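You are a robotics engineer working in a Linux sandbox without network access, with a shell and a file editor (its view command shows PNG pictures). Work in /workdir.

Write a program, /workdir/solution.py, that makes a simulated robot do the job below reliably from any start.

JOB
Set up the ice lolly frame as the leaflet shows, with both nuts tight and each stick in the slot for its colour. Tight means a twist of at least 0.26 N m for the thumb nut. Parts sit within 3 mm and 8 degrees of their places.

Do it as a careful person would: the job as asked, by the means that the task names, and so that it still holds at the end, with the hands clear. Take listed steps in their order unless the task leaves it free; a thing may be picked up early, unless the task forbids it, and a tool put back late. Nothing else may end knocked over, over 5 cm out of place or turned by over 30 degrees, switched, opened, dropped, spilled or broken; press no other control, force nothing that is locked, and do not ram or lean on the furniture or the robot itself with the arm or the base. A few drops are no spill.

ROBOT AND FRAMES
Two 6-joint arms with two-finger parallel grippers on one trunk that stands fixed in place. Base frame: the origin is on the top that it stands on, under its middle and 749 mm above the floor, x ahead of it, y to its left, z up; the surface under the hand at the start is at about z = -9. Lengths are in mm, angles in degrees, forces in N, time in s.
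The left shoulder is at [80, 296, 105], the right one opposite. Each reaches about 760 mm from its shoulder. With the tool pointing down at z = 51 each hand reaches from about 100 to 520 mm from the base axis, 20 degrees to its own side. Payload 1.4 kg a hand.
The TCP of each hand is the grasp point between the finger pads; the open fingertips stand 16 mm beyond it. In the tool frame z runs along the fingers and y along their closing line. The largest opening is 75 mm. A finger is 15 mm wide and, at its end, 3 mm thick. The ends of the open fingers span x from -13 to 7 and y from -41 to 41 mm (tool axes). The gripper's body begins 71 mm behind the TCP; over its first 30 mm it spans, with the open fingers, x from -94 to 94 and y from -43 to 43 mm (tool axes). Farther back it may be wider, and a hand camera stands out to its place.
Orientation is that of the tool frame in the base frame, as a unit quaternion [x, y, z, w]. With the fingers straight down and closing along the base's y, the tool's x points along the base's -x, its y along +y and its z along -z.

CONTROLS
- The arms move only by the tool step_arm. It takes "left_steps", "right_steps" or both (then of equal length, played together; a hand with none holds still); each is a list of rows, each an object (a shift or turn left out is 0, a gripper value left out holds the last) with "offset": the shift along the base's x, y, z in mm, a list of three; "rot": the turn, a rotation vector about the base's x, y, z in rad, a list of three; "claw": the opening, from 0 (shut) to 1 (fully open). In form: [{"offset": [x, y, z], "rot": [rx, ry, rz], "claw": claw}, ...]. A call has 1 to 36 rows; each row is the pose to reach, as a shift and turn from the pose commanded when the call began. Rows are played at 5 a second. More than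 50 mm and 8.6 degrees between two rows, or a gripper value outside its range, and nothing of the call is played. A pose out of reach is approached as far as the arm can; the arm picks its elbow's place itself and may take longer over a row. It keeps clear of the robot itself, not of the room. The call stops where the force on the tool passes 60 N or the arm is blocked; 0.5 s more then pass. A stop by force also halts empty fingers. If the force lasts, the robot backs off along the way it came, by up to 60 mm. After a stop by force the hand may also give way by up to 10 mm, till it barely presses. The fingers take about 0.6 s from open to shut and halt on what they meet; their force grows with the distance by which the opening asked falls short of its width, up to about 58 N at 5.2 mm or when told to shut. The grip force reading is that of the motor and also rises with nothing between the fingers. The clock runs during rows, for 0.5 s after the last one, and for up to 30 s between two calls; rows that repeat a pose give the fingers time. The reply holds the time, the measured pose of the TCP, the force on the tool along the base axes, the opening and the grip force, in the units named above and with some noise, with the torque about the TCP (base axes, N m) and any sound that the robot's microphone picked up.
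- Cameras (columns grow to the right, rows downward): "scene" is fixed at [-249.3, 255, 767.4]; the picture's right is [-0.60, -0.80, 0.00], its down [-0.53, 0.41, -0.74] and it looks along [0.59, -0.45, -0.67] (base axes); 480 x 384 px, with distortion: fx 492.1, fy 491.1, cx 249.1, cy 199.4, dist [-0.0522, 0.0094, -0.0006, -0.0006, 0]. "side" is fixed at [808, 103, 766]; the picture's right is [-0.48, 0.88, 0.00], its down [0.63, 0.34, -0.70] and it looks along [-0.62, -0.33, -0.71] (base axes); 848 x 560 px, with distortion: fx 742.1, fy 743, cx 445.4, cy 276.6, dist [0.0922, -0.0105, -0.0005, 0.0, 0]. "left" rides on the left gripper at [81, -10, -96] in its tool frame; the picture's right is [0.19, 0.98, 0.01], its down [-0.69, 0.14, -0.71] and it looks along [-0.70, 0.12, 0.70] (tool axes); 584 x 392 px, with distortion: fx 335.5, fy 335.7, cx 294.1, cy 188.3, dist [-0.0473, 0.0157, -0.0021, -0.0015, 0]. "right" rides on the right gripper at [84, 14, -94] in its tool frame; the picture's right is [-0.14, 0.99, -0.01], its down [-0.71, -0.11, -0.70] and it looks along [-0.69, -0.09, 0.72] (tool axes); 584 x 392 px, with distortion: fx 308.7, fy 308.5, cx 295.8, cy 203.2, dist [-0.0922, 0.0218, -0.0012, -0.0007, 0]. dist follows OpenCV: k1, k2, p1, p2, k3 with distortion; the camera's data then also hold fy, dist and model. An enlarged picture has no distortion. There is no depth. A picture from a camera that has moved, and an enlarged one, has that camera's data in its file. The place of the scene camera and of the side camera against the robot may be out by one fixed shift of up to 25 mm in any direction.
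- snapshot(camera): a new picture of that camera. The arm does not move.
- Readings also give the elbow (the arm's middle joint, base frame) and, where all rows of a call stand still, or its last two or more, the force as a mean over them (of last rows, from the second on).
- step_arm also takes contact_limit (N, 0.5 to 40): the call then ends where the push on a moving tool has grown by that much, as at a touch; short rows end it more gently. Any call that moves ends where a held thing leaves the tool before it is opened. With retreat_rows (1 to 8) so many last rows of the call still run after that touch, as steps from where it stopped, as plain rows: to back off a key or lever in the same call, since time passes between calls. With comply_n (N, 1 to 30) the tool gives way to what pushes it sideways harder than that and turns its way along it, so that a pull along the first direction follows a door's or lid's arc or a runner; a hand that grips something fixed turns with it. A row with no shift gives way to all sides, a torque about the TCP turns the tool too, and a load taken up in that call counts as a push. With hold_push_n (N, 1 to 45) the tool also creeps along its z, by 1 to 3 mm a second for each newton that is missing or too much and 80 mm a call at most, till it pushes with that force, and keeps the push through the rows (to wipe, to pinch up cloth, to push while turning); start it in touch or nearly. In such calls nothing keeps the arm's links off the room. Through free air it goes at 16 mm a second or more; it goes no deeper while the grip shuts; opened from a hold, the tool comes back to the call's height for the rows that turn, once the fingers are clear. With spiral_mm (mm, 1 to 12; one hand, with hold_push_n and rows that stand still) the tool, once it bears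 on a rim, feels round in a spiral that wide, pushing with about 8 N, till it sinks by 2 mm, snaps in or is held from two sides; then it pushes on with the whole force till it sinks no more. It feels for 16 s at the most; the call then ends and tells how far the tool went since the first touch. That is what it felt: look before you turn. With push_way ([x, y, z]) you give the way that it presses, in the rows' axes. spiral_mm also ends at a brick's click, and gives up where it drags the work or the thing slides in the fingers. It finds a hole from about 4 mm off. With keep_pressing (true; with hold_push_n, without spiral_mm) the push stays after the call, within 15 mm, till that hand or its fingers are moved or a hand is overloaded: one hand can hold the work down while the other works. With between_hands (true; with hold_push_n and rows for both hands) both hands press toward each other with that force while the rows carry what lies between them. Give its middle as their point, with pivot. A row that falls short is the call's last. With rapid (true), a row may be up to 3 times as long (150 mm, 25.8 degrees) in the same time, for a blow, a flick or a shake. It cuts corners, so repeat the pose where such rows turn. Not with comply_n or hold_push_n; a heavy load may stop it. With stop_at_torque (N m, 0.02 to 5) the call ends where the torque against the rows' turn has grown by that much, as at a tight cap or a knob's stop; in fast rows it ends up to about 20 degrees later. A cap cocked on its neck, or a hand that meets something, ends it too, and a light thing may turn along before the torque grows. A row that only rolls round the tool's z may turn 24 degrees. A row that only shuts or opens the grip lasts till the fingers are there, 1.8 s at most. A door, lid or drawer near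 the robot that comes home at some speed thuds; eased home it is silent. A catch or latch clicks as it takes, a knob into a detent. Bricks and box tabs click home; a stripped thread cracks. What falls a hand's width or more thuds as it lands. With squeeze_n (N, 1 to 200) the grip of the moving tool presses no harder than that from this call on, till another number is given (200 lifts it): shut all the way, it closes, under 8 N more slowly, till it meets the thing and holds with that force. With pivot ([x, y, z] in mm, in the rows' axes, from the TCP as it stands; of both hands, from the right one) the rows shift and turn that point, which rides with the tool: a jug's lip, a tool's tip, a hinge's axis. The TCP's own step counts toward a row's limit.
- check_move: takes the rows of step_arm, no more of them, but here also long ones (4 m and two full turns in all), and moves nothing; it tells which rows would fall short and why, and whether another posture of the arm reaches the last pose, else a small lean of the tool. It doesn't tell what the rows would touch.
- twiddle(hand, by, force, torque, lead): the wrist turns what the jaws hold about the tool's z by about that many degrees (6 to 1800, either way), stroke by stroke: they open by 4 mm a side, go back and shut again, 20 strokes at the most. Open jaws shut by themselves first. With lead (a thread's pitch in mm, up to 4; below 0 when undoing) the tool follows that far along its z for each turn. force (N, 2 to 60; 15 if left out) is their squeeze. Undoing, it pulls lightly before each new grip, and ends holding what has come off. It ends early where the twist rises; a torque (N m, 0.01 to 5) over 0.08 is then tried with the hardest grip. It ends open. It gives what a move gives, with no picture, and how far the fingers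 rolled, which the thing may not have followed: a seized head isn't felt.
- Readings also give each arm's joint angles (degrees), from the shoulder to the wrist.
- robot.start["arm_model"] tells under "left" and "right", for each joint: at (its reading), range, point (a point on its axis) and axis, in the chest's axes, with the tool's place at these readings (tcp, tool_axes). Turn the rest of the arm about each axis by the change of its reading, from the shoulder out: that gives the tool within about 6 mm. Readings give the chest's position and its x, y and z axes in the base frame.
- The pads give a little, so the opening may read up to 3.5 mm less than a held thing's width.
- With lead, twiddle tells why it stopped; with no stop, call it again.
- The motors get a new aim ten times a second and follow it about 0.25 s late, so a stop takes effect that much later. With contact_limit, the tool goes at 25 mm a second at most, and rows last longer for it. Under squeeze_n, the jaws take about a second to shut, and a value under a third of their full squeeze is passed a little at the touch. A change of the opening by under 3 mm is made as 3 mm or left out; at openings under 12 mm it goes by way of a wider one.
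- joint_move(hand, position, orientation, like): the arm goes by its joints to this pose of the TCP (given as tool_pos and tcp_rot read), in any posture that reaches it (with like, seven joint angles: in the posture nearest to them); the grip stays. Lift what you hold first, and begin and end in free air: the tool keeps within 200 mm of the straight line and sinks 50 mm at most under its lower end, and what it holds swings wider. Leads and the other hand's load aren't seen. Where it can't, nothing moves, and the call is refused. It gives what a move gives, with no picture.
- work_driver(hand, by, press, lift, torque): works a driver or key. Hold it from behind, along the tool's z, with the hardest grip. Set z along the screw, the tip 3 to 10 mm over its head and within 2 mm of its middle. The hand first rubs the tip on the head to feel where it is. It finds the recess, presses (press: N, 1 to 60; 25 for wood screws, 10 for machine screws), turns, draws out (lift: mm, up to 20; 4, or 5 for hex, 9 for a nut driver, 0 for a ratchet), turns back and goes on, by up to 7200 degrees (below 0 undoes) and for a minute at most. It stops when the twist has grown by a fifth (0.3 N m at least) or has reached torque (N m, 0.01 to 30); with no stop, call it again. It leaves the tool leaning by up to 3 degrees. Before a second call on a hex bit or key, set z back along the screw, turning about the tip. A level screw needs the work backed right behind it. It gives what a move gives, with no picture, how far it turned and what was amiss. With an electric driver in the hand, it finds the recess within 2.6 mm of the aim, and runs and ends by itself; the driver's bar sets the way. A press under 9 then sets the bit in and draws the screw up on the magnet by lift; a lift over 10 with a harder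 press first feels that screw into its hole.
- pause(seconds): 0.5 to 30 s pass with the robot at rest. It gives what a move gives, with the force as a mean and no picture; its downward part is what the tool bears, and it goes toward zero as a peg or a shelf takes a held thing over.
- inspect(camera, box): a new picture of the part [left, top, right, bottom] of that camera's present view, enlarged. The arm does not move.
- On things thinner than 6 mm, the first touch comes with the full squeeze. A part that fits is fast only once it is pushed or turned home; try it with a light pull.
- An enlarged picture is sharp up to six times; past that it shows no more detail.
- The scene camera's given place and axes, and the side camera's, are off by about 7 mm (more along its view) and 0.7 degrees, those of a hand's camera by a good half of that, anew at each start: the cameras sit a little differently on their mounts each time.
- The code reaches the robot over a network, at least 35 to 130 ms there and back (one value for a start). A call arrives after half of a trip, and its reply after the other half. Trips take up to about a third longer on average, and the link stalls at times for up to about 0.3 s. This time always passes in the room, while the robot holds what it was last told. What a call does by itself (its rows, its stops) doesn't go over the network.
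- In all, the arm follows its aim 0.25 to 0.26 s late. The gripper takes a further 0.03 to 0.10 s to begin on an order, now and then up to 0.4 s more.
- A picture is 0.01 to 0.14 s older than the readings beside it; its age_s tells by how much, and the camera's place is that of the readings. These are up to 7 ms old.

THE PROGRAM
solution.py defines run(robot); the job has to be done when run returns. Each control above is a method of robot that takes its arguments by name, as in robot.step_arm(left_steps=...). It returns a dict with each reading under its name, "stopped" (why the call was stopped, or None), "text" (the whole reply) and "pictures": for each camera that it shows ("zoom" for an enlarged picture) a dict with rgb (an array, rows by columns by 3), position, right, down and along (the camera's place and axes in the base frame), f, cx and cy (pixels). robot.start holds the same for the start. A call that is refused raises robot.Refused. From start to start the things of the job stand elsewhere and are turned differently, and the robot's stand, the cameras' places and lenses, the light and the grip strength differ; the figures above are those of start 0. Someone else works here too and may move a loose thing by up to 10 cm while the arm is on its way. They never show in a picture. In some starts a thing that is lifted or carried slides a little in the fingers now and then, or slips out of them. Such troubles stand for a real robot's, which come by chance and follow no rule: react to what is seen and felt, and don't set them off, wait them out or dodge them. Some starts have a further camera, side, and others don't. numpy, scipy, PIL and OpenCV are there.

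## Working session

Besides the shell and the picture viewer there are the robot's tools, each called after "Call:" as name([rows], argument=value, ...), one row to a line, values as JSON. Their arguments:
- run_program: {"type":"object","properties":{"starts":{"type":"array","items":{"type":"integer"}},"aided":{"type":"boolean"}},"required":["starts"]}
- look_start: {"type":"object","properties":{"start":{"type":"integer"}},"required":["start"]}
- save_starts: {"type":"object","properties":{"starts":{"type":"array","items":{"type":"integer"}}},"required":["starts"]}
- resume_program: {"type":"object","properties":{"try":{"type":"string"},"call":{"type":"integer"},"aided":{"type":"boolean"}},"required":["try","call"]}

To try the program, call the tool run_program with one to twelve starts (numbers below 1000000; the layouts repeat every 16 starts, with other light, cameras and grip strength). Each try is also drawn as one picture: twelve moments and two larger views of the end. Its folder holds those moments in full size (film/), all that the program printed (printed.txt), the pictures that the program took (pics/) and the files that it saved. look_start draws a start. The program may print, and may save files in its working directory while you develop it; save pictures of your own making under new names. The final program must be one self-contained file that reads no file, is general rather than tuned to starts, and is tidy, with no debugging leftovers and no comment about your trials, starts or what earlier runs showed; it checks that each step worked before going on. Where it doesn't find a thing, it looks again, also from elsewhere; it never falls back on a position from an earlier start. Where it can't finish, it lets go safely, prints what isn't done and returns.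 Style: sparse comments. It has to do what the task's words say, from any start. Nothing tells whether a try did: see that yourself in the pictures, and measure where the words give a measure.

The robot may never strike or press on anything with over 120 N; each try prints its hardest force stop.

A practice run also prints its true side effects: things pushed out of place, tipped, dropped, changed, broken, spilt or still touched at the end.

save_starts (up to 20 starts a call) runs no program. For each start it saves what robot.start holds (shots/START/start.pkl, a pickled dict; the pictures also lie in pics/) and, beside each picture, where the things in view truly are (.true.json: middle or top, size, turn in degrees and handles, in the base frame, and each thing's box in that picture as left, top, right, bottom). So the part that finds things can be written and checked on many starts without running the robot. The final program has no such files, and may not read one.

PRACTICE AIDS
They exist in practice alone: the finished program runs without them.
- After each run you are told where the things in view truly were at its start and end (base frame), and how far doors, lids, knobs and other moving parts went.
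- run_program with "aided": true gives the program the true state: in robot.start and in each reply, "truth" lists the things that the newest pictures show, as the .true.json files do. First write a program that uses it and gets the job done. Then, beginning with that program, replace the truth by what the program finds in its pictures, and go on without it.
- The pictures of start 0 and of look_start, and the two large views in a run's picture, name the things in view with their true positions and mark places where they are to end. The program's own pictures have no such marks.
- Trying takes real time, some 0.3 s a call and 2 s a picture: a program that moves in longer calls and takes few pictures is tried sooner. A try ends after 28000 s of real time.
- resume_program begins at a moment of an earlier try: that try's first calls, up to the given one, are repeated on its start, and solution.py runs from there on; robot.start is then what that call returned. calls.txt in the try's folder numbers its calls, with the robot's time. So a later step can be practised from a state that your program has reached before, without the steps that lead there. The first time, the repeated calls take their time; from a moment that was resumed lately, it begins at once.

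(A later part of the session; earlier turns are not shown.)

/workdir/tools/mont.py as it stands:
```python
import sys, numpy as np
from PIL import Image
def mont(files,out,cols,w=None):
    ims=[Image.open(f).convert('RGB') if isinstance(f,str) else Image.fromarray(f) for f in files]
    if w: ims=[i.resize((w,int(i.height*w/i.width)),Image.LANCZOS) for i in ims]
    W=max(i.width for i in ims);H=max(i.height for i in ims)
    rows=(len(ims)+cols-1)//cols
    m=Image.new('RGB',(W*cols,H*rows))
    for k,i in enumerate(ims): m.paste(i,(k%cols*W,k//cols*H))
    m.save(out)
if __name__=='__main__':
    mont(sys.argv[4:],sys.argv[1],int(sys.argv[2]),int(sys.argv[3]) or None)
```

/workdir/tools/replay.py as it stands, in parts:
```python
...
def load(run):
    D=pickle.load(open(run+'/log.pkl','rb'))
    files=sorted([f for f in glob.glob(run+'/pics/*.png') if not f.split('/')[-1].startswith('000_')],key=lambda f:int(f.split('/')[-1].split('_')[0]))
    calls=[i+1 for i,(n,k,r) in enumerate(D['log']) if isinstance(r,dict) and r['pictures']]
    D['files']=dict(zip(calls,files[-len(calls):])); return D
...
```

```bash
cd /workdir; cat src/g_job.py; cat tools/dev.py build.py tools/n.sh tools/calls.py tools/show.py tools/replay.py tools/env.py
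```

```text
# ---------------------------------------------------------------- the job

# A part, its seat on the stand, and the height at which it enters that seat.
Step = namedtuple("Step", "kind colour x z entry")
Turn = namedtuple("Turn", "side torque ease")
# Torques in N m as read, with the wrist's own friction. The nut that gets down first tips the cover over the outer
# mould, so it is eased again and the two are tightened by turns.
TURNS = [Turn("right", 0.19, 135), Turn("left", 0.4, 0), Turn("right", 0.52, 0), Turn("left", 0.52, 0)]


def steps(colours):
    return [Step("rack", None, 0, RACK_Z, POST_TOP),
            *[Step("mould", None, x, MOULD_Z, RACK_Z + 10) for x in PLACES[::-1]],
            Step("cover", None, 0, COVER_Z, POST_TOP),
            *[Step("nut", None, x, NUT_Z, POST_TOP) for x in (-POST_X, POST_X)],
            *TURNS,
            *[Step("stick", colour, x, STICK_Z, COVER_TOP) for colour, x in zip(colours, PLACES)]]


class Job:
    def __init__(self, robot):
        self.world, self.arms = World(), [Arm(robot, side) for side in ("left", "right")]
        self.mover = Mover(self.world, self.arms)
        self.survey, self.handler = Survey(self.world, self.mover), Handler(self.world, self.mover)
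        self.arm, self.bench, self.todo = self.arms[0], None, steps([None] * 6)
        DEBUG.update(world=self.world, arms=self.arms, mover=self.mover, job=self)  #D

    def prepare(self):
        if restore():  #D
            return  #D
        for arm in self.arms:
            self.mover.draw_back(arm)
        self.arm = self.survey.explore()
        report()  #D
        self.todo = steps(self.survey.read_leaflet(self.arm))

    def use(self, arm):
        self.mover.make_way(arm)
        self.arm = arm
        if not arm.calibrated:
            self.survey.calibrate(arm)

    def favour(self, arm):
        return 1 if arm is self.arm else 0.15

    def seat(self, step):
        return frame(np.multiply((step.x, 0, step.z), self.world.scale))

    def benches(self, thing):
        """Poses in which a part can be laid where the rack lay."""
        spots = self.bench @ frame(np.outer((0, -110, 110), (1, 0, 0)))
        rest = self.world.rests(thing.kind)
        ways = [rest[0]] if thing.kind != "stick" else []
        if thing.kind in ("mould", "stick"):
            ways += list(spin(np.arange(0, 360, 45)) @ rest[thing.kind == "mould"])
        return [spot @ way for spot in spots for way in ways]

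    def fetch(self, step, target, rise):
        """Takes up the handiest loose part for a step, by way of the table if no single grasp will do."""
        handler = self.handler
        loose = [t for t in self.world.all(step.kind) if not t.base and t.colour == step.colour]
        for _ in range(3):
            options = []
            for thing, arm in product(loose, self.arms):
                merit, grasp = handler.plan(arm, thing, thing.pose, target, rise)
                options.append((merit * self.favour(arm) / (900 + norm(thing.pose[:3, 3] - arm.points[0])), arm, thing, grasp))
            note("STEP", step, [round(1200 * float(o[0]), 2) for o in options])  #D
            merit, arm, thing, grasp = max(options, key=first)
            if merit:
                self.use(arm)
                if step.kind == "cover":
                    self.survey.measure_stand(arm)
                if step.kind == "rack":
                    self.bench = frame(thing.pose[:3, 3] * (1, 1, 0), (0, 0, heading(thing.pose[:3, 0])))
                return handler.pick(arm, thing, grasp)
            self.relay(thing, target, rise)
        raise Trouble(f"the {step.kind} cannot be taken up")

    def relay(self, thing, target, rise):
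        options = [(0, None, None, None)]
        for pose in self.benches(thing) if self.bench is not None else ():
            onward = max(self.handler.plan(arm, thing, pose, target, rise)[0] * self.favour(arm) for arm in self.arms)
            for arm in self.arms if onward else ():
                merit, grasp = self.handler.plan(arm, thing, thing.pose, pose, 30)
                options.append((onward * merit * self.favour(arm), arm, grasp, pose))
        merit, arm, grasp, pose = max(options, key=first)
        if not merit:
            raise Trouble(f"the {thing} cannot be taken up where it lies")
        note("RELAY", merit, untwist(pose))  #D
        self.use(arm)
        self.handler.pick(arm, thing, grasp)
        self.handler.set_down(arm, [pose])

    def install(self, step):
        handler, stand = self.handler, self.world.all("stand")[0]
        seat, entry = self.seat(step), (step.entry - step.z) * self.world.scale
        if not self.arm.held:
            self.fetch(step, stand.pose @ seat, entry + 10)
        arm, thing = self.arm, self.arm.held
        seat = handler.present(arm, seat, entry)
        handler.insert(arm, seat, entry)
        if step.kind == "nut":
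            handler.start_thread(arm)
        handler.let_go(arm, stand)
        if not self.survey.is_seated([arm.look(self.world.corners(thing))], thing, seat):
            raise Lost(thing)

    def turn(self, step):
        nut = (min if step.side == "left" else max)(self.world.all("nut"), key=lambda t: t.seat[0, 3])
        self.use(max(self.arms, key=lambda arm: self.handler.stroke(arm, nut)[0] ** 2 * self.favour(arm)))
        self.handler.screw(self.arm, nut, step.torque, step.ease)
        if step is TURNS[-1]:
            self.survey.measure_stand(self.arm)

    def withdraw(self):
        arm = self.arm
        if not arm.held and arm.squeezing:
            arm.jaws(arm.width + 13)
        self.handler.lift(arm, 75 if arm.held else 45)

    def recover(self, step, trouble, attempt):
        """Backs away and finds out how things stand; tells whether the step is done after all."""
        arm, stand = self.arm, self.world.all("stand")[0]
        self.withdraw()
        missing = trouble.thing if isinstance(trouble, Lost) and trouble.thing is not stand else None
        if arm.held and (missing or attempt % 2):
            missing = arm.held
            self.handler.set_down(arm, self.benches(missing))
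        self.survey.measure_stand(arm)
        if missing and missing.kind == step.kind:
            last, missing.pose = missing.pose, stand.pose @ self.seat(step)
            if self.survey.is_seated(self.survey.close_views(arm, missing, 2), missing, self.seat(step)):
                return True
            missing.pose = last
            self.survey.find_again(arm, missing)
        return False

    def do(self, step):
        trouble = None
        checkpoint()  #D
        for attempt in range(8):
            try:
                if trouble and self.recover(step, trouble, attempt - 1):
                    return
                return self.turn(step) if step in TURNS else self.install(step)
            except Trouble as fresh:
                note("TROUBLE", type(fresh).__name__, fresh)  #D
                trouble = fresh
        raise trouble

    def leave(self):
        """Lays down what is held and takes the hands clear."""
        for arm in self.arms:
            try:
                if arm is self.arm and self.todo and arm.calibrated:
                    self.withdraw()
                if arm.held:
                    self.handler.set_down(arm, self.benches(arm.held))
                self.mover.park(arm)
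            except Trouble as trouble:
                print(f"The {arm.side} arm is not parked: {trouble}.")


def run(robot):
    job = Job(robot)
    try:
        job.prepare()
        while job.todo:
            job.do(job.todo[0])
            job.todo.pop(0)
        print("The frame is set up.")
    except (Trouble, robot.Refused) as trouble:
        note(traceback.format_exc())  #D
        left = Counter("tightening of the nuts" if step in TURNS else step.kind for step in job.todo if step not in TURNS[:-1])
        print(f"Stopped: {trouble}. Not done: {', '.join(f'{name} ({count})' for name, count in left.items())}.")
    job.leave()


import pickle, time, traceback, sys
np.set_printoptions(precision=2, suppress=True, linewidth=250)
DEBUG = dict(lines=[], log=[], snaps=[], echo=False)


def note(*a):
    s = "%d " % len(DEBUG["log"]) + " ".join("%.2f" % x if isinstance(x, (float, np.floating)) else str(x) for x in a)
    DEBUG["lines"].append(s)
    if DEBUG["echo"]:
        print(s)


def report():
    w = DEBUG["world"]
    note("scale", "%.4f" % w.scale, w.scale * 312)
    for t in w.things:
        note("  at", t, untwist(t.pose))
    for a in DEBUG["arms"]:
        note("  cal", a.side, a.errors[:36])


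def feel(arm):
    r = arm.reply
    return np.r_[r.get(f"{arm.side}_mean force", r[f"{arm.side}_ft_force"]), r[f"{arm.side}_ft_torque"]]


def truth(thing):
    r = DEBUG["log"][-1][2]
    c = [t for t in r.get("truth", []) if t["name"].endswith(thing.kind)]
    st = [t for t in r.get("truth", []) if t["name"].endswith("stand")]
    if c:
        mid = DEBUG["world"].corners(thing)
        mid = (mid.min(0) + mid.max(0)) / 2
        t = min(c, key=lambda t: norm(t["centre"] - mid))
        note("      TRUE", t["name"], t["centre"], t["yaw"], "tilt", t["tilt"], t["foot_top_z"], "off", (t["centre"] - mid).round(1), "stand", [(t["centre"], t["yaw"]) for t in st])


def checkpoint():
    w, arms = DEBUG["world"], DEBUG["arms"]
    bases = [None] + arms + w.things
    state = dict(scale=w.scale, things=[(t.kind, t.colour, t.seat, bases.index(t.base)) for t in w.things],
                 arms=[{k: getattr(a, k) for k in ("errors", "calibrated", "aim", "play", "q", "mount", "width", "gripped")} for a in arms],
                 start=dict(next((r for n, k, r in DEBUG["log"][::-1] if n == "step_arm" and isinstance(r, dict)), DEBUG["start"]), arm_model=DEBUG["start"]["arm_model"]),
                 extra={k: v for k, v in vars(w).items() if k in ("clutter", "vacant")}, order=[s.colour for s in DEBUG["job"].todo[-6:]], left=len(DEBUG["job"].todo), bench=DEBUG["job"].bench, arm=arms.index(DEBUG["job"].arm))
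    if not DEBUG["echo"]:
        state["call"] = len(DEBUG["log"]) + (STATE["call"] if STATE else 0)
        pickle.dump(state, open("state_%d.pkl" % state["call"], "wb"))
        note("CHECKPOINT", state["call"])


STATE = None  # STATE


def restore():
    if STATE is None:
        return False
    w, arms = DEBUG["world"], DEBUG["arms"]
    w.scale = STATE["scale"]
    vars(w).update(STATE["extra"])
    job = DEBUG["job"]
    job.arm, job.bench = arms[STATE["arm"]], STATE.get("bench", frame((210, -185, 0), (0, 0, -80)))
    job.todo = steps(([None] * 6 + STATE["order"])[-6:])[-STATE.get("left", 20 - STATE.get("done", sum(t[3] > 0 for t in STATE["things"]))):]
    w.things = [Thing(k, seat, c) for k, c, seat, _ in STATE["things"]]
    bases = [None] + arms + w.things
    for t, (*_, b) in zip(w.things, STATE["things"]):
        t.base = bases[b]
        if t.base in arms:
            t.base.held = t
    for a, d in zip(arms, STATE["arms"]):
        vars(a).update(d)
        a.width = 0
        DEBUG["mover"].blanks[a] = a.look()
        a.width = d["width"]
    return True


class Logged:
    def __init__(s, robot):
        s.r, s.start, s.Refused = robot, STATE["start"] if STATE else robot.start, robot.Refused
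        DEBUG["start"] = s.start

    def __getattr__(s, n):
        def f(**k):
            try:
                r = getattr(s.r, n)(**k)
            except s.Refused as e:
                DEBUG["log"].append((n, k, str(e)))
                note("REFUSED", n, str(e))
                raise
            q = dict(r, pictures={c: {a: b for a, b in p.items() if a != "rgb"} for c, p in r["pictures"].items()})
            DEBUG["log"].append((n, k, q))
            for l in r["text"].split("\n"):
                if any(w in l for w in ("sound", "hear", "thud", "crack", "microphone", "click")):
                    note("SOUND", l[:100])
            return r
        return f


_view_init, _fit = View.__init__, World.fit


def _init(self, picture, arm):
    _view_init(self, picture, arm)
    self.call = len(DEBUG["log"])


def _fit2(self, views, thing, *a, **k):
    q = _fit(self, views, thing, *a, **k)
    for v in views:
        e = self.outline(v, thing)
        DEBUG["snaps"].append((v.call, len(DEBUG["log"]), str(thing), q, np.float32(v.project(e[:, :3])[0]), np.float16(v.agreement(e, 2))))
    return q


View.__init__, World.fit, _run = _init, _fit2, run


def run(robot):
    t0, c0 = time.time(), time.process_time()
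    try:
        _run(Logged(robot))
    except Exception:
        note(traceback.format_exc())
        print("EXC", traceback.format_exc().splitlines()[-1][:200])
    finally:
        note("real", time.time() - t0, "cpu", time.process_time() - c0)
        if not DEBUG["echo"]:
            open("notes.txt", "w").write("\n".join(DEBUG["lines"]) + "\n")
            start = dict(robot.start, pictures={c: {a: b for a, b in p.items() if a != "rgb"} for c, p in robot.start["pictures"].items()})
            pickle.dump(dict(start=start, log=DEBUG["log"], snaps=DEBUG["snaps"]), open("log.pkl", "wb"))
import glob, sys, base64
def source(final=False, extra=(), state=None):
    s = "".join(open(f).read() for f in sorted(glob.glob("/workdir/src/*.py")))
    if final:
        return "".join(l for l in s.splitlines(True) if not l.rstrip().endswith("#D"))
    dev = open("/workdir/tools/dev.py").read()
    if state:
        dev = dev.replace("STATE = None  # STATE", "import base64\nSTATE = pickle.loads(base64.b64decode(%r))" % base64.b64encode(open(state, "rb").read()))
    return s + "".join(open(f).read() for f in extra) + dev
if __name__ == "__main__":
    st = [a for a in sys.argv[1:] if a.endswith(".pkl")]
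    open("/workdir/solution.py", "w").write(source("final" in sys.argv, [a for a in sys.argv[1:] if a.endswith(".py")], st[0] if st else None))
#!/bin/bash
# n.sh RUN from to : notes between calls, without the survey chatter
awk -v a=${2:-0} -v b=${3:-99999} '$1+0>=a && $1+0<=b && $1 ~ /^[0-9]+$/' /workdir/runs/$1/notes.txt | grep -v "calib view\|round \|  at \|  cal \|CHECKP" | sed -E 's/  +/ /g; s/\[ /[/g; s/ \]/]/g; s/stand \[\(.*//' | cut -c1-${4:-170}
import pickle,sys,numpy as np
np.set_printoptions(precision=2,suppress=True,linewidth=200)
D=pickle.load(open('/workdir/runs/'+sys.argv[1]+'/log.pkl','rb'))
for i in range(int(sys.argv[2]),min(int(sys.argv[3]),len(D['log']))+1):
    n,k,r=D['log'][i-1]
    if isinstance(r,str): print(i,n,r); continue
    if 't' not in r: print(i,n); continue
    s=k.get('hand') or ('left' if 'left_steps' in k and 'right_steps' not in k else 'right'); rows=k.get(s+'_steps',[{}])
    o={a:b for a,b in k.items() if 'steps' not in a}
    print(i,r['t'],s[0],len(rows),np.round(rows[-1].get('offset',0),1),o or '','|',r[s+'_tool_pos'],r[s+'_ft_force'],r[s+'_ft_torque'],r[s+'_gripper_width'],r[s+'_grasp_force'],(r['stopped'] or '')[:130])
import sys,cv2,numpy as np
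from PIL import Image
from replay import load
from mont import mont
# show.py run:call,call run:call ...   (overlays the last fits on those pictures)
ims=[]
for a in sys.argv[1:]:
    run,calls=a.split(':');D=load('/workdir/runs/'+run)
    for c in calls.split(','):
        raw=c.endswith('r');c=int(c.rstrip('r'));c=max(k for k in D['files'] if k<=c)
        im=np.array(Image.open(D['files'][c]).convert('RGB'));S=[s for s in D['snaps'] if s[0]==c]
        last={}
        for s in S:last[(s[2],tuple(np.round(s[4].mean(0)/40)) if len(s[4]) else 0)]=s
        for s in ([] if raw else last.values()):
            for u,g in zip(s[4],s[5]): cv2.circle(im,(int(u[0]*8),int(u[1]*8)),6,(0,255,0) if g>.5 else (255,0,0),-1,cv2.LINE_AA,3)
        cv2.putText(im,f'{run}:{c}',(4,385),0,.5,(255,255,0));ims.append(im)
mont(ims,'/tmp/a.png',min(3,len(ims)) if len(ims)!=4 else 2)
import pickle, glob, sys, numpy as np
from PIL import Image
sys.path.append('/workdir')
class End(BaseException): pass
def load(run):
    D=pickle.load(open(run+'/log.pkl','rb'))
    files=sorted([f for f in glob.glob(run+'/pics/*.png') if not f.split('/')[-1].startswith('000_')],key=lambda f:int(f.split('/')[-1].split('_')[0]))
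    calls=[i+1 for i,(n,k,r) in enumerate(D['log']) if isinstance(r,dict) and r['pictures']]
    D['files']=dict(zip(calls,files[-len(calls):])); return D
class Replay:
    class Refused(Exception): pass
    def __init__(s,run,stop=10**9): s.D=load(run); s.start=s.D['start']; s.i=0; s.stop=min(stop,len(s.D['log']))
    def __getattr__(s,n):
        def f(**k):
            if s.i>=s.stop: raise End('end')
            m,a,r=s.D['log'][s.i]; s.i+=1
            if m!=n: raise End(f'diverged at {s.i}: {n} vs {m}')
            if isinstance(r,str): raise s.Refused(r)
            return dict(r,pictures={c:dict(p,rgb=np.array(Image.open(s.D['files'][s.i]).convert('RGB'))) for c,p in r['pictures'].items()})
        return f
def replay(run,stop=10**9,new=False,echo=True,patch=None):
    import build
    src=build.source() if new else open(run+'/solution.py').read()
    st=[l for l in open(run+'/solution.py') if l.startswith('STATE = pickle')]
    if st: src=src.replace('STATE = None  # STATE','import base64\n'+st[0])
    open('/tmp/replayed.py','w').write(src)
    G={'__name__':'sol'}; exec(compile(src,'/tmp/replayed.py','exec'),G); G['DEBUG']['echo']=True
    if not echo: G['note']=lambda *a:None
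    if patch: patch(G)
    try: G['run'](Replay(run,stop))
    except End as e:
        print(e); tb=e.__traceback__; G['frames']={}
        while tb: G['frames'][tb.tb_frame.f_code.co_name]=tb.tb_frame.f_locals; tb=tb.tb_next
    return G
if __name__=='__main__': replay(sys.argv[1],int(sys.argv[2]) if len(sys.argv)>2 else 10**9,'new' in sys.argv)
import sys; sys.path.append('/workdir/tools'); sys.path.append('/workdir')
from replay import *
from mont import mont
import build, time
G={'__name__':'sol'}; open('/tmp/env_src.py','w').write(build.source()); exec(compile(build.source(),'/tmp/env_src.py','exec'),G); G['DEBUG']['echo']=True
globals().update({k:v for k,v in G.items() if k!='__name__'})
def setup(run='runs/007_start0'):
    robot=Replay('/workdir/'+run); world, arms = World(), [Arm(robot, side) for side in ("left", "right")]
    return world,arms,Mover(world,arms)
```

```bash
cd /workdir; for r in runs/018_*; do echo "== $r: $(ls $r | grep -v state_ | tr '\n' ' ')"; [ -f $r/notes.txt ] && grep -E "TROUBLE|real|REFUSED|SOUND|SLID" $r/notes.txt | sed -E 's/  +/ /g' | cut -c1-150; done
```

```text
== runs/018_start0: calls.txt film film.png log.pkl notes.txt pics printed.txt solution.py 
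74 TROUBLE Trouble the right arm was stopped in row 6 (right hand): the held thing left the tool; the commanded pose is now the measured one
90 TROUBLE Lost the rack is not where it should be
122 TROUBLE Lost the rack is not where it should be
291 TROUBLE Trouble the hand met something on its way to the mould
307 TROUBLE Trouble the hand met something on its way to the mould
422 hold cover 45.60 [0.81 0.84] [ 0.34 0.1 2. -0.3 18.18 -0.11] SLID
445 TROUBLE Trouble the right arm does not reach
446 SOUND heard: thud
446 TROUBLE Trouble the right arm was stopped in row 29 (right hand): the held thing left the tool; the commanded pose is now the measured one
447 TROUBLE Trouble the right arm does not reach
462 TROUBLE Lost the cover is not where it should be
961 hold red stick 12.60 [0.87 0.88] [-0.87 -0.08 -0.67 -0.19 -4.39 0.57] SLID
1013 real 2700.35 cpu 190.09
== runs/018_start1: calls.txt film film.png log.pkl notes.txt pics printed.txt solution.py 
183 TROUBLE Trouble the hand met something on its way to the mould
566 hold red stick 12.50 [0.73 0.75] [ 0.57 0.42 -2.23 -0.73 1.88 0.59] SLID
629 hold yellow stick 12.90 [0.78 0.79] [ 2.95 0.15 -1.99 0.2 0.71 -0.44] SLID
679 hold green stick 12.90 [0.8 0.82] [ 2.15 0.7 -1.25 -0.72 0.85 -0.27] SLID
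698 hold red stick 12.90 [0.81 0.82] [ 1.92 0.03 -1.29 -0.27 0.83 -0.18] SLID
710 real 2105.19 cpu 113.93
== runs/018_start11: calls.txt film film.png log.pkl notes.txt pics printed.txt solution.py 
683 hold red stick 12.20 [0.79 0.81] [ 6.74 -0.97 -5.45 0.65 2.87 0.44] SLID
696 real 2080.00 cpu 115.78
== runs/018_start12: calls.txt film film.png log.pkl notes.txt pics printed.txt solution.py 
675 real 2173.43 cpu 108.38
== runs/018_start13: calls.txt film film.png pics printed.txt solution.py 
== runs/018_start15: calls.txt film film.png log.pkl notes.txt pics printed.txt solution.py 
235 hold cover 50.70 [0.59 0.83] [-1.94 0.14 -6.43 -0.03 0.05 0.08] SLID
236 TROUBLE Trouble the left arm was stopped in row 8 (left hand): the held thing left the tool; the commanded pose is now the measured one
251 TROUBLE Lost the cover is not where it should be
281 TROUBLE Trouble the cover cannot be taken up where it lies
297 TROUBLE Trouble the cover cannot be taken up where it lies
311 TROUBLE Trouble the cover cannot be taken up where it lies
325 TROUBLE Trouble the cover cannot be taken up where it lies
339 TROUBLE Trouble the cover cannot be taken up where it lies
353 TROUBLE Trouble the cover cannot be taken up where it lies
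356 real 659.06 cpu 81.56
== runs/018_start3: calls.txt film film.png log.pkl notes.txt pics printed.txt solution.py 
221 TROUBLE Lost the cover is not where it should be
251 TROUBLE Trouble the cover cannot be taken up where it lies
265 TROUBLE Trouble the cover cannot be taken up where it lies
279 TROUBLE Trouble the cover cannot be taken up where it lies
293 TROUBLE Trouble the cover cannot be taken up where it lies
307 TROUBLE Trouble the cover cannot be taken up where it lies
321 TROUBLE Trouble the cover cannot be taken up where it lies
335 TROUBLE Trouble the cover cannot be taken up where it lies
338 real 625.27 cpu 79.16
== runs/018_start4: calls.txt film film.png log.pkl notes.txt pics printed.txt solution.py 
168 hold mould 29.50 [0.8 0.85] [ 0.3 0.25 -2.96 0.07 0.09 0.03] SLID
669 hold green stick 13.00 [0.82 0.82] [ 0.18 -0.29 -0.74 -0.56 0.83 -0.3 ] SLID
723 hold red stick 12.60 [0.75 0.87] [ 0.68 0.09 -4.27 -0.05 -3.83 0.39] SLID
728 real 2241.24 cpu 119.47
== runs/018_start5: calls.txt film film.png log.pkl notes.txt pics printed.txt solution.py 
30 real 56.59 cpu 4.63
== runs/018_start6: calls.txt film film.png pics printed.txt solution.py 
== runs/018_start7: calls.txt film film.png log.pkl notes.txt pics printed.txt solution.py 
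578 hold red stick 14.10 [0.74 0.77] [ 4.19 -0.85 -1.27 0.57 1.81 -1.12] SLID
708 real 2162.03 cpu 112.10
== runs/018_start8: calls.txt film film.png log.pkl notes.txt pics printed.txt solution.py 
581 hold green stick 13.70 [0.75 0.75] [ 1.2 -0.39 -0.94 0.3 0.64 1.24] SLID
584 hold green stick 13.70 [0.79 0.8 ] [ 5.98 -0.97 -2.77 0.58 2.74 1.3 ] SLID
711 real 2104.30 cpu 106.05
```

```bash
cd /workdir; for s in 6 13; do echo == $s; cat runs/018_start$s/printed.txt; tail -8 runs/018_start$s/calls.txt | cut -c1-200; done; free -m; nproc
```

```text
== 6
35 76.7 s inspect
36 80.8 s step_arm
37 80.9 s inspect
38 88.9 s step_arm
39 90.4 s step_arm
40 90.4 s inspect
41 97.7 s step_arm
42 97.8 s inspect
== 13
36 78.6 s inspect
37 86.9 s step_arm
38 88.5 s step_arm
39 88.5 s inspect
40 93.5 s step_arm
41 93.7 s inspect
42 98.0 s step_arm
43 98.1 s inspect
               total        used        free      shared  buff/cache   available
Mem:            3984         305        3727          13         151        3679
Swap:              0           0           0
2
```

```bash
cd /workdir; cat runs/018_start5/notes.txt | sed -E 's/  +/ /g' | cut -c1-160 | head -40; ls runs/018_start5/pics | tr '\n' ' '
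```

```text
9 blue bar 300.52
9 calib view 0 439 0.95 [ 2.82 -1.87 -14.03 -0.59 0.68 -0.01]
11 calib view 1 382 0.91 [ 8.83 3.67 2.51 -1.74 -0.32 0.75]
13 calib view 2 337 0.96 [ 5.32 2.95 -1.94 0.05 -0.15 -0.25]
15 calib view 3 294 0.97 [ 0.75 -0.71 1.23 -0.09 -0.31 0.23]
17 calib view 4 330 0.96 [ 1.91 0.09 1.52 -0.22 0.08 0.17]
19 calib view 5 257 0.98 [-2.17 -1.43 -0.98 -0.17 0.16 -0.04]
21 calib view 6 181 0.96 [-0.8 0.42 -0.52 -0.12 -0.36 -0.56]
21 large leaflet [0.65 0.53 0.49] [ 463.78 -234.79 0. 0. -0. -90.25]
29 Traceback (most recent call last):
 File "solution.py", line 1696, in run
 job.prepare()
 ~~~~~~~~~~~^^
 File "solution.py", line 1562, in prepare
 self.arm = self.survey.explore()
 ~~~~~~~~~~~~~~~~~~~^^
 File "solution.py", line 1058, in explore
 leaflet = self.find_large(calibration, "leaflet", rack.pose @ frame((0, 265, 0)))
 File "solution.py", line 991, in find_large
 self.study(calibration, carry(guess, oblong(0, 20, 150 + spread, 30 + spread, step=30)[:, :3]), 1)
 ~~~~~~~~~~^^^^^^^^^^^^^^^^^^^^^^^^^^^^^^^^^^^^^^^^^^^^^^^^^^^^^^^^^^^^^^^^^^^^^^^^^^^^^^^^^^^^^^^^
 File "solution.py", line 974, in study
 raise Trouble(f"the {calibration.arm.side} arm could not be calibrated")
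<run_path>.Trouble: the right arm could not be calibrated

30 real 56.59 cpu 4.63
000_left.json 000_left.png 000_right.json 000_right.png 000_scene.json 000_scene.png 000_side.json 000_side.png 001_left.json 001_left.png 002_right.json 002_right.png 004_zoom.json 004_zoom.png 007_zoom.json 007_zoom.png 011_zoom.json 011_zoom.png 013_zoom.json 013_zoom.png 016_zoom.json 016_zoom.png 018_zoom.json 018_zoom.png 020_zoom.json 020_zoom.png 023_zoom.json 023_zoom.png 025_zoom.json 025_zoom.png 028_zoom.json 028_zoom.png 030_zoom.json 030_zoom.png 033_zoom.json 033_zoom.png 035_zoom.json 035_zoom.png 
```

```bash
cd /workdir; export OMP_NUM_THREADS=1; python3 tools/show.py 018_start5:17,19,21,23,25,27; python3 - <<'E'
import pickle
D=pickle.load(open('/workdir/runs/018_start5/log.pkl','rb'))
for t in D['start']['truth']: print(t['name'],t['centre'],t.get('yaw'),t.get('size'))
E
```

```text
mould stand [307.0, -234.0, 50.0] -93.0 [315.0, 69.0, 116.0]
mould rack [198.0, -228.0, -2.0] -82.0 [315.0, 49.0, 10.0]
slotted cover [420.0, -188.0, -2.0] -91.0 [315.0, 49.0, 10.0]
lolly mould [207.0, -26.0, 31.0] -92.0 [39.0, 37.0, 78.0]
red stick [222.0, -444.0, 49.0] -90.0 [26.0, 14.0, 101.0]
lolly mould [323.0, 113.0, 31.0] -101.0 [39.0, 37.0, 78.0]
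green stick [291.0, -444.0, 49.0] -90.0 [26.0, 14.0, 101.0]
lolly mould [267.0, -18.0, 31.0] -71.0 [39.0, 37.0, 78.0]
yellow stick [358.0, -443.0, 49.0] -90.0 [26.0, 14.0, 101.0]
lolly mould [186.0, 58.0, 31.0] -93.0 [39.0, 37.0, 78.0]
yellow stick [394.0, -443.0, 49.0] -90.0 [26.0, 14.0, 101.0]
lolly mould [333.0, -21.0, 31.0] -90.0 [39.0, 37.0, 78.0]
green stick [325.0, -443.0, 49.0] -90.0 [26.0, 14.0, 101.0]
lolly mould [460.0, 58.0, 31.0] -72.0 [39.0, 37.0, 78.0]
red stick [254.0, -444.0, 49.0] -90.0 [26.0, 14.0, 101.0]
thumb nut [232.0, -565.0, 1.0] -92.0 [27.0, 27.0, 16.0]
```

View /tmp/a.png

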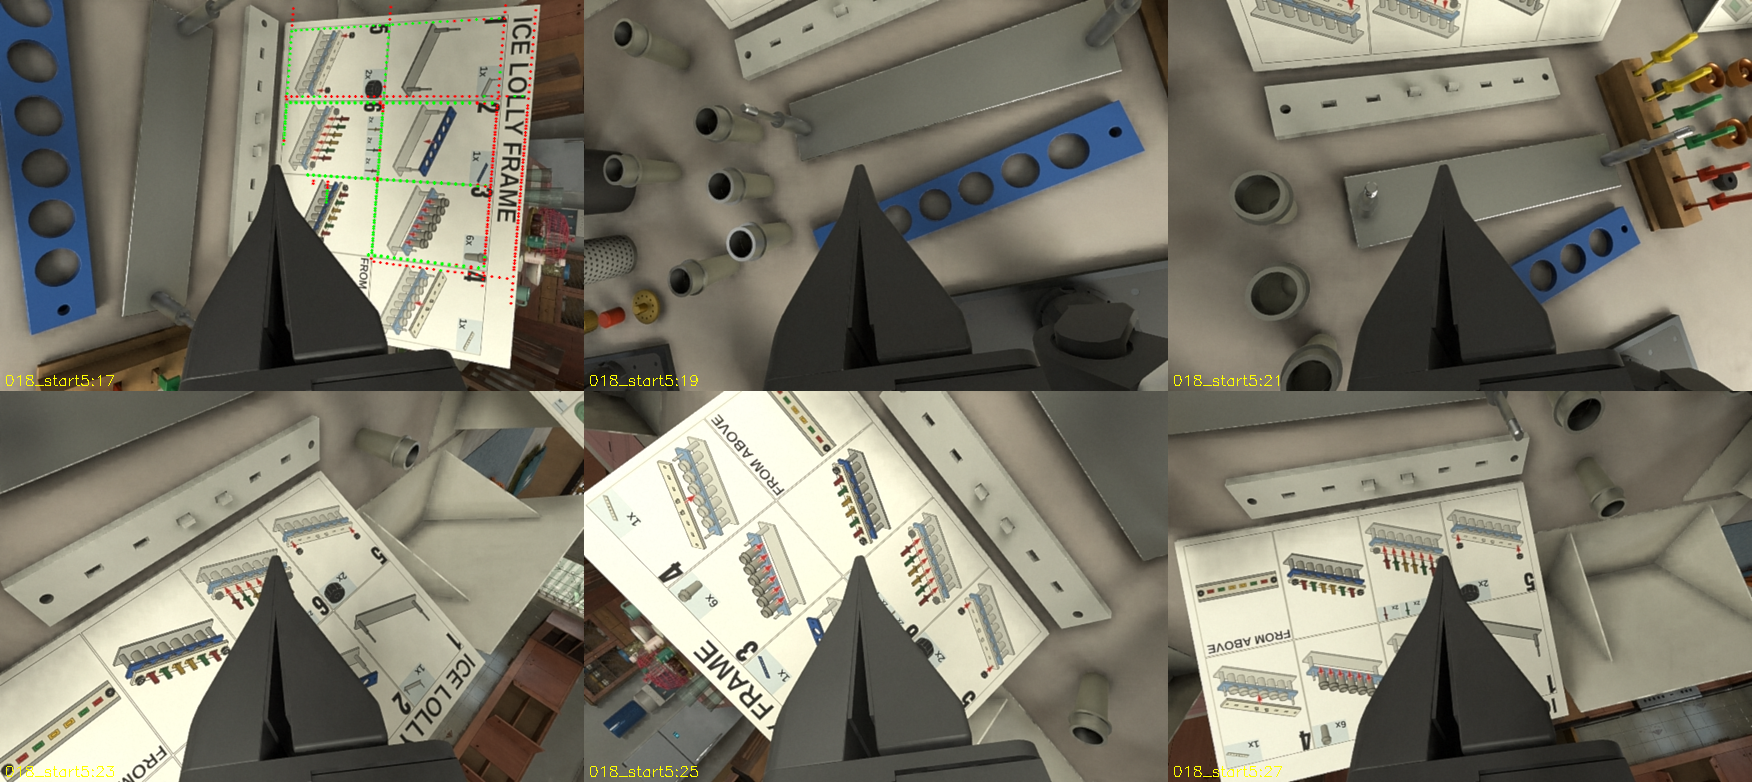

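```bash
cd /workdir; tools/n.sh 018_start0 60 150 150 | head -60; python3 tools/calls.py 018_start0 70 76
```

```text
63 stick red stick 0.77 [231.29 -453.28 5.79 0.24 0.54 91.4]
63 stick red stick 0.80 [264.44 -451.81 5.79 -0. 0.39 91.13]
63 stick green stick 0.80 [297.82 -449.67 5.79 -0.05 -0.56 91.92]
63 stick green stick 0.78 [330.15 -447.79 5.79 0.32 -0.28 91.96]
63 stick yellow stick 0.72 [363.14 -447.11 5.79 -0.37 0.05 93.68]
63 stick yellow stick 0.77 [395.77 -445.04 5.79 -0.18 -0.15 94.16]
63 scale 0.9651 301.10
66 leaflet ['green', 'yellow', 'red', 'red', 'yellow', 'green'] [0.39 0.53 0.54 0.53 0.58 0.38]
66 STEP Step(kind='rack', colour=None, x=0, z=64, entry=114.4) [0.0, 1.0]
66 pick rack right [198.83 -229.52 0. 0. 0. -84.17] tilt 0.00
68 sight rack 0.97 [0.3 0.21 0.16 0. -0. -0.03]
70 sight rack 0.96 [-0.12 0.25 -0.23 0. -0. -0.13]
72 sight rack 0.96 [0.13 0.05 0.26 -0. 0. -0.]
72 settle 0 [0.24 -0.67 -0.31 0.31 -0.66 -0.31]
73 shut 46.00 [-0.13 0.89 -0.02 -0.16 -0.13 0.16] [-0.81 -0.04 0. -0.03 0.01 -0.02]
74 stopped right stopped in row 6 (right hand): the held thing left the tool; the commanded pose is now the measured one
74 TROUBLE Trouble the right arm was stopped in row 6 (right hand): the held thing left the tool; the commanded pose is now the measured one
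88 measured 0.80 [0.23 0.02 0. 0. 0. 0.24] [0.03 0.03 0.01 0.01 0.01 0.01]
90 TROUBLE Lost the rack is not where it should be
104 measured 0.80 [0.15 0.08 0. 0. -0. -0.3] [0.03 0.02 0.01 0.01 0.01 0.01]
110 seated 0.13 [1.26 -0.07 1.92 -0.13 0.49 -0.32]
110 TRUE mould rack [198.0, -227.0, -4.0] -83.00 tilt 0 [-9.0, 1.0] off [-147.7 -6.6 -72.5] 
114 again rack 120 2 [0.59]
120 close 0.64 [202.81 -309.52 0.25 0.2 0.37 96.44]
120 TRUE mould rack [198.0, -227.0, -4.0] -83.00 tilt 0 [-9.0, 1.0] off [-4.8 82.5 -9.1] 
120 STEP Step(kind='rack', colour=None, x=0, z=64, entry=114.4) [0.0, 1.01]
120 pick rack right [202.81 -309.52 0. 0. 0. 96.44] tilt 0.00
122 sight rack 0.58 [0.08 -0.97 -0.42 -0. -0. -0.07]
122 TRUE mould rack [198.0, -227.0, -4.0] -83.00 tilt 0 [-9.0, 1.0] off [-5.8 82.3 -8.4] 
122 TROUBLE Lost the rack is not where it should be
135 measured 0.84 [-0.49 -0.34 0. -0. 0. 0.21] [0.02 0.02 0.01 0.01 0.01 0.01]
141 seated 0.19 [-1.97 0.64 0.58 0.32 0.19 -0.47]
141 TRUE mould rack [198.0, -227.0, -4.0] -83.00 tilt 0 [-9.0, 1.0] off [-144.1 -7.8 -71.2] 
146 again rack 120 9 [0.94, 0.85, 0.66, 0.57, 0.94, 0.85, 0.66, 0.57]
70 inspect
71 211.5 r 3 [  0.1   0.3 -11.5] {'contact_limit': 11} | [199.3, -224.7, 10.0] [1.5, 1.0, 0.7] [-0.03, 0.04, -0.03] 59.2 0.1 
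72 inspect
73 213.2 r 3 [0. 0. 0.] {'squeeze_n': 200} | [198.8, -225.5, 9.8] [-2.1, -1.3, -0.3] [-0.03, 0.01, -0.02] 46.0 57.7 
74 214.7 r 7 [ 0.6 -0.6 45. ]  | [201.1, -225.0, 43.2] [0.5, 0.1, -2.4] [0.06, -0.03, 0.03] 0.0 43.8 stopped in row 6 (right hand): the held thing left the tool; the commanded pose is now the measured one
75 217.5 r 11 [ 0.9 -1.  75. ]  | [202.9, -225.4, 118.0] [-2.4, -1.3, -2.1] [0.04, -0.02, -0.03] 0.0 43.9 
76 221.8 r 18 [302.2  34.1 105. ]  | [503.1, -191.6, 222.4] [-3.3, -0.3, -1.7] [0.02, 0.0, -0.02] 0.0 43.7 
```

```bash
cd /workdir; tools/n.sh 018_start0 285 310 150; python3 tools/calls.py 018_start0 289 292;  tools/n.sh 018_start0 410 510 170; python3 tools/calls.py 018_start0 419 424; python3 tools/calls.py 018_start0 443 447
```

```text
285 down [-0.91 0.28 0.31 0.22 0.06 -0.21] [-1.1 -0.3 3.7 -0.12 0.08 -0.02]
288 seated 0.95 [-0.53 -0.22 0.42 -0.07 0.12 0.]
288 TRUE lolly mould [347.0, -157.0, 42.0] -58.00 tilt 0 [5.0, 79.0] off [4.1 2.8 -8.9] 
288 STEP Step(kind='mould', colour=None, x=np.float64(-105.0), z=14, entry=74) [0.0, 0.38]
288 pick mould right [345.31 105.33 -0. -0. -0. -3.28] tilt 20.00
290 sight mould 0.93 [0.6 -0.1 -0.23 -0. -0. 0.]
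291 stopped right stopped in row 3 (right hand): the force on the tool changed by as much as was asked; the commanded pose now lies on the row's line,
291 TROUBLE Trouble the hand met something on its way to the mould
304 measured 0.82 [-0.09 -0.52 0. 0. -0.02 0.13] [0.02 0.02 0.01 0.01 0.01 0.01]
304 STEP Step(kind='mould', colour=None, x=np.float64(-105.0), z=14, entry=74) [0.06, 0.38]
304 pick mould right [345.91 105.19 -0.23 -0. -0. -3.28] tilt 20.00
306 sight mould 0.92 [-0.28 0.17 -0.12 -0. 0. 0.]
307 stopped right stopped in row 3 (right hand): the force on the tool changed by as much as was asked; the commanded pose now lies on the row's line,
307 TROUBLE Trouble the hand met something on its way to the mould
289 554.8 r 12 [  0.  265.3 -13.1]  | [345.2, 107.3, 113.5] [-4.0, -5.8, -2.4] [0.03, -0.03, 0.01] 44.6 0.0 
290 inspect
291 556.2 r 4 [  0.4   0.3 -19.9] {'contact_limit': 11} | [345.1, 107.0, 105.6] [-1.8, -0.8, -1.7] [0.03, 0.02, 0.02] 44.6 0.0 stopped in row 3 (right hand): the force on the tool changed by as much as was asked; the commanded pose now lies on the row's lin
292 558.2 r 7 [ 0.5 -1.  45. ]  | [345.7, 106.7, 152.0] [-0.4, -0.1, -0.8] [0.04, -0.03, 0.03] 44.6 0.1 
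411 settle 4 [-0.12 0.25 0.15 0.78 0.27 1.28]
413 hold cover 45.60 [0.88 0.83] [0.26 -0.13 1.35 -0.52 10.57 0.13] 
413 entered [-137.05 0.1 -12.73 138.63 1.59 0.52] [1.7 -0.8 1.6 0.19 0.02 0.01]
414 swing 0 [-137.78 0.08 -4.61 138.22 2.53 -5.34] [-2.3 -2.7 -1.3 0.24 -0.04 0.02]
416 hold cover 45.60 [0.86 0.81] [0.01 -0.15 1.43 -0.63 13.12 0.07] 
416 entered [-137.12 -0.01 -11.05 138.63 2.43 0.75] [3. -0.5 1.6 0.09 0.06 0.03]
417 swing 0.25 [-137.49 -0.87 -4.89 138.48 3.64 -4.58] [-1. -1.9 -0.4 0.19 0.11 -0.02]
419 hold cover 45.60 [0.84 0.79] [0.06 -0. 1.61 -0.53 15.68 0.11] 
419 entered [-137.03 -0.69 -11.31 138.69 3.67 0.69] [2.8 -1.8 2.8 0.26 0.03 -0.04]
420 swing -0.25 [-137.58 0.23 -4.81 138.41 3.23 -4.62] [-2. -2.5 -0.8 0.24 -0.02 0.03]
422 hold cover 45.60 [0.81 0.84] [0.34 0.1 2. -0.3 18.18 -0.11] SLID
422 entered [-137.15 0.14 -11.4 138.57 2.72 0.87] [0.4 -1.4 3.2 0.19 -0.01 0.07]
423 swing 0.50 [-137.63 0.33 -4.59 138.35 4.52 -4.99] [-1.8 -3.1 -0.6 0.2 -0.01 -0.02]
425 hold cover 45.60 [0.91 0.86] [-0.38 0.29 -0.16 0.15 2.71 -0.01] 
425 entered [-136.97 0.04 -11.6 138.75 3.98 0.58] [1.8 -2.4 3.6 0.28 -0.03 -0.05]
426 swing -0.50 [-137.31 0.26 -4.71 138.7 1.44 -4.17] [0.3 -0.6 -0.8 0.04 0.02 0.02]
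428 hold cover 45.60 [0.9 0.85] [-0.46 -0.2 0.29 -0.01 5.21 -0.01] 
428 entered [-136.77 0.45 -11.84 138.95 1.51 0.85] [2.3 -0.4 3.1 0.28 0.03 -0.01]
429 swing 0.75 [-137.33 -0.35 -5.67 138.63 4.51 -4.04] [0.3 -1.8 0.1 0.22 -0.02 -0.05]
431 hold cover 45.60 [0.89 0.84] [-0.71 0.18 0.54 0.11 7.82 -0.01] 
431 entered [-136.61 -0.43 -12.4 139.04 4.06 0.87] [3.7 -1.8 3.5 0.28 -0.01 0.04]
432 swing -0.75 [-137.17 0.05 -5.06 138.83 1.54 -3.74] [-4.2 -4.3 -1.7 0.32 -0.01 0.12]
434 hold cover 45.60 [0.86 0.81] [-0.73 -0.17 1.05 0.06 10.49 -0.24] 
434 entered [-137.1 0.28 -13.06 138.56 1.19 0.8] [2.8 1.1 2.9 0.3 0.07 0.09]
435 swing 1 [-137.16 -0.68 -5.85 138.79 4.45 -3.22] [1.2 -1.8 0. 0.2 0. -0.04]
437 hold cover 45.60 [0.85 0.8] [-0.99 0.04 0.82 0.23 12.79 -0.1] 
437 entered [-136.64 -0.7 -12.23 139.02 4.62 0.55] [2.6 -1.2 3.2 0.24 -0.05 -0.02]
438 swing -1 [-137.09 0.56 -5.95 138.91 2.06 -3.26] [-2.7 -3.6 -1. 0.12 -0.04 0.04]
440 hold cover 45.60 [0.77 0.72] [-0.78 0.08 1.02 0.37 14.56 -0.28] 
440 entered [-136.93 0.49 -10.57 138.85 2.36 0.6] [-0.3 -0.5 3.7 0.3 0.05 0.06]
440 attempt 2
442 hold cover 45.60 [0.8 0.75] [-1.13 -0.22 1.27 0.27 15.27 -0.21] 
445 TROUBLE Trouble the right arm does not reach
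446 SOUND heard: thud
446 stopped right stopped in row 29 (right hand): the held thing left the tool; the commanded pose is now the measured one
446 TROUBLE Trouble the right arm was stopped in row 29 (right hand): the held thing left the tool; the commanded pose is now the measured one
447 TROUBLE Trouble the right arm does not reach
460 measured 0.79 [1.88 -1.03 0.01 0. 0. -0.08] [0.02 0.02 0.01 0.01 0.01 0.01]
462 TROUBLE Lost the cover is not where it should be
476 measured 0.62 [-0.19 0.08 -0. -0. -0. -0.41] [0.02 0.03 0.01 0.01 0.01 0.02]
482 seated 0.17 [0.01 0.91 -0.73 1.13 -0.92 0.18]
482 TRUE slotted cover [264.0, 69.0, -4.0] -171.00 tilt 0 [-9.0, 1.0] off [-79.6 288.8 -95.9] 
486 again cover 120 10 [0.57, 0.58]
492 close 0.51 [339.35 -222.99 2.47 9.17 -7.79 -88.01]
492 TRUE slotted cover [264.0, 69.0, -4.0] -171.00 tilt 0 [-9.0, 1.0] off [-74.4 292.1 -11.2] 
498 close 0.49 [337.17 -220.26 -0.23 1.96 -1.81 -88.79]
498 TRUE slotted cover [264.0, 69.0, -4.0] -171.00 tilt 0 [-9.0, 1.0] off [-73. 289.3 -8.6] 
502 again cover 120 10 [0.88, 0.72, 0.57, 0.88, 0.72, 0.48]
508 close 0.91 [260.71 66.47 -0.6 0.51 -0.11 8.2]
508 TRUE slotted cover [264.0, 69.0, -4.0] -171.00 tilt 0 [-9.0, 1.0] off [3.3 2.6 -8.2] 
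508 STEP Step(kind='cover', colour=None, x=0, z=91, entry=114.4) [0.0, 0.72]
419 inspect
420 716.8 r 4 [1.  0.4 2.1]  | [347.0, -213.7, 113.7] [-2.0, -2.5, -0.8] [0.24, -0.02, 0.03] 45.6 57.6 
421 717.8 r 2 [-0.   0.  -2.5] {'contact_limit': 11} | [347.1, -213.4, 112.6] [0.4, -1.4, 3.2] [0.19, -0.01, 0.07] 45.6 58.2 
422 inspect
423 719.9 r 5 [-2.   0.6  1.9]  | [346.0, -213.1, 113.0] [-1.8, -3.1, -0.6] [0.2, -0.01, -0.02] 45.6 57.8 
424 720.9 r 2 [-0.   0.  -2.5] {'contact_limit': 11} | [346.1, -213.2, 112.4] [1.8, -2.4, 3.6] [0.28, -0.03, -0.05] 45.6 57.7 
443 741.8 r 4 [-1.7 -0.9 -3.1]  | [345.9, -212.0, 113.7] [-5.3, -2.9, -3.1] [0.1, -0.01, -0.19] 45.6 57.9 
444 742.8 r 2 [-0.1 -0.2  1. ]  | [345.3, -211.8, 114.2] [-5.4, -3.2, -3.3] [0.11, -0.02, -0.17] 45.6 57.4 
445 743.8 r 2 [-0.1 -0.2  0.6]  | [345.6, -211.6, 115.3] [1.0, 0.5, -0.1] [0.02, 0.1, -0.16] 45.6 58.0 
446 750.9 r 29 [-96.3 191.3 107.7]  | [254.4, -21.1, 222.4] [-1.2, -0.8, 0.6] [-0.07, 0.01, 0.0] 0.0 44.5 stopped in row 29 (right hand): the held thing left the tool; the commanded pose is now the measured one
447 753.7 r 11 [ 1.  -1.1 75. ]  | [255.3, -22.0, 297.5] [-0.9, -1.3, -2.2] [0.05, -0.03, -0.01] 0.0 44.8 
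```

```bash
cd /workdir; tools/n.sh 018_start0 340 411 150 | grep -v "swing" | head -50
```

```text
340 down [-0.29 -1.94 0.47 -0.13 0.07 -0.4] [-1.5 -0.4 0.9 -0.06 0.07 -0.03]
343 seated 0.94 [-0.45 -0.99 -0.03 -0.09 0.11 0.]
343 TRUE lolly mould [346.0, -117.0, 42.0] -120.00 tilt 0 [5.0, 79.0] off [4. 2.8 -8.8] 
343 STEP Step(kind='cover', colour=None, x=0, z=91, entry=114.4) [0.0, 0.55]
355 measured 0.77 [0.2 -0.55 -0. 0. 0. 0.26] [0.02 0.02 0.01 0.01 0.01 0.01]
355 pick cover right [428.93 -217.87 -0. -0. -0. -90.04] tilt 0.00
357 sight cover 0.94 [0.53 0.28 -0.24 0. 0. -0.1]
359 sight cover 0.93 [0.04 0.29 0.16 0. -0. -0.02]
361 sight cover 0.90 [0.41 0.1 0.06 0. -0. -0.04]
362 settle 1 [0.15 -0.4 -0.49 0.15 -0.4 -0.51]
363 shut 45.60 [-0.42 0.08 -0.33 0.05 0.22 -0.01] [2.05 0.86 2.24 0.04 0.04 0.01]
365 hold cover 45.60 [0.91 0.86] [0.01 0.19 0.19 -0.3 0.07 -0.04] 
368 hold cover 45.60 [0.9 0.85] [-0.25 -0.27 -0.21 -0.32 0.23 0.1] 
368 stand 0.76 [0.48 -0.71 -0.26 0. -0. 0.] [0.12 0.12 0.35 0.02 0.02 0.02]
369 attempt 0
371 hold cover 45.60 [0.92 0.86] [0.22 -0.01 0.09 -0.34 0.04 0.01] 
377 settle 4 [0.78 0.3 -0.06 -0.3 0.28 0.2]
379 hold cover 45.60 [0.89 0.84] [0.12 -0.09 0.52 -0.37 2.47 0.03] 
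379 entered [-136.68 0.5 -12.34 139.02 -0.08 0.66] [-0.7 -1.4 1.9 0.1 0.07 0.03]
382 hold cover 45.60 [0.9 0.85] [0.13 0.13 0.54 -0.44 4.83 0.21] 
382 entered [-136.59 0.3 -11.97 139.13 0.42 0.69] [3. -1.2 2. 0.16 0.03 0.05]
385 hold cover 45.60 [0.9 0.85] [0.02 0.05 0.55 -0.39 6.96 0.25] 
385 entered [-136.59 0.44 -11.03 139.18 0.89 0.43] [0.4 -1.1 2.1 0.12 0.07 0.01]
388 hold cover 45.60 [0.9 0.85] [0.29 -0.3 0.99 -0.57 8.01 0.15] 
388 entered [-136.73 0.78 -7.94 139.21 -0.56 -1.98] [-0.5 -1.8 0.9 -0.02 0.03 0.]
391 hold cover 45.60 [0.89 0.84] [0.13 -0.06 0.84 -0.52 7.96 0.21] 
391 entered [-136.91 -0.99 -5.97 139.09 -0.47 -6.29] [-0.2 -0.2 0. 0.03 0. -0.05]
392 stopped right stopped in row 5 (right hand): the force on the tool changed by as much as was asked; the commanded pose now lies on the row's line,
392 down [0.17 -0.06 8.58 -0.65 0.09 -0.18] [2.8 0.6 3.2 -0.14 0.02 0.03]
394 hold cover 45.60 [0.87 0.82] [0.1 0.15 1.44 -0.54 7.99 0.17] 
395 stopped right stopped in row 3 (right hand): the force on the tool changed by as much as was asked; the commanded pose now lies on the row's line,
395 down [0.3 -0.01 9.06 -0.58 -0.06 -0.27] [-2.3 -0.3 -0.5 -0.09 0.05 -0.05]
397 hold cover 45.60 [0.85 0.8] [-0.04 -0.08 0.9 -0.5 7.95 0.18] 
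398 stopped right stopped in row 3 (right hand): the force on the tool changed by as much as was asked; the commanded pose now lies on the row's line,
398 down [0.96 0.27 8.6 -0. -0.02 -0.15] [-3.9 0. -0.1 -0.17 0.05 0.]
400 hold cover 45.60 [0.86 0.81] [0.09 -0.16 0.8 -0.45 8.09 0.07] 
401 stopped right stopped in row 3 (right hand): the force on the tool changed by as much as was asked; the commanded pose now lies on the row's line,
401 down [0.26 0.13 8.52 0.07 -0.1 -0.17] [-2.5 -0.2 -1.3 0.02 0.03 -0.1]
403 hold cover 45.60 [0.89 0.83] [0.12 0.11 0.86 -0.47 8.02 0.01] 
403 attempt 1
405 hold cover 45.60 [0.89 0.84] [-0.02 -0.22 1.13 -0.54 8.02 0.11] 
411 settle 4 [-0.12 0.25 0.15 0.78 0.27 1.28]
```

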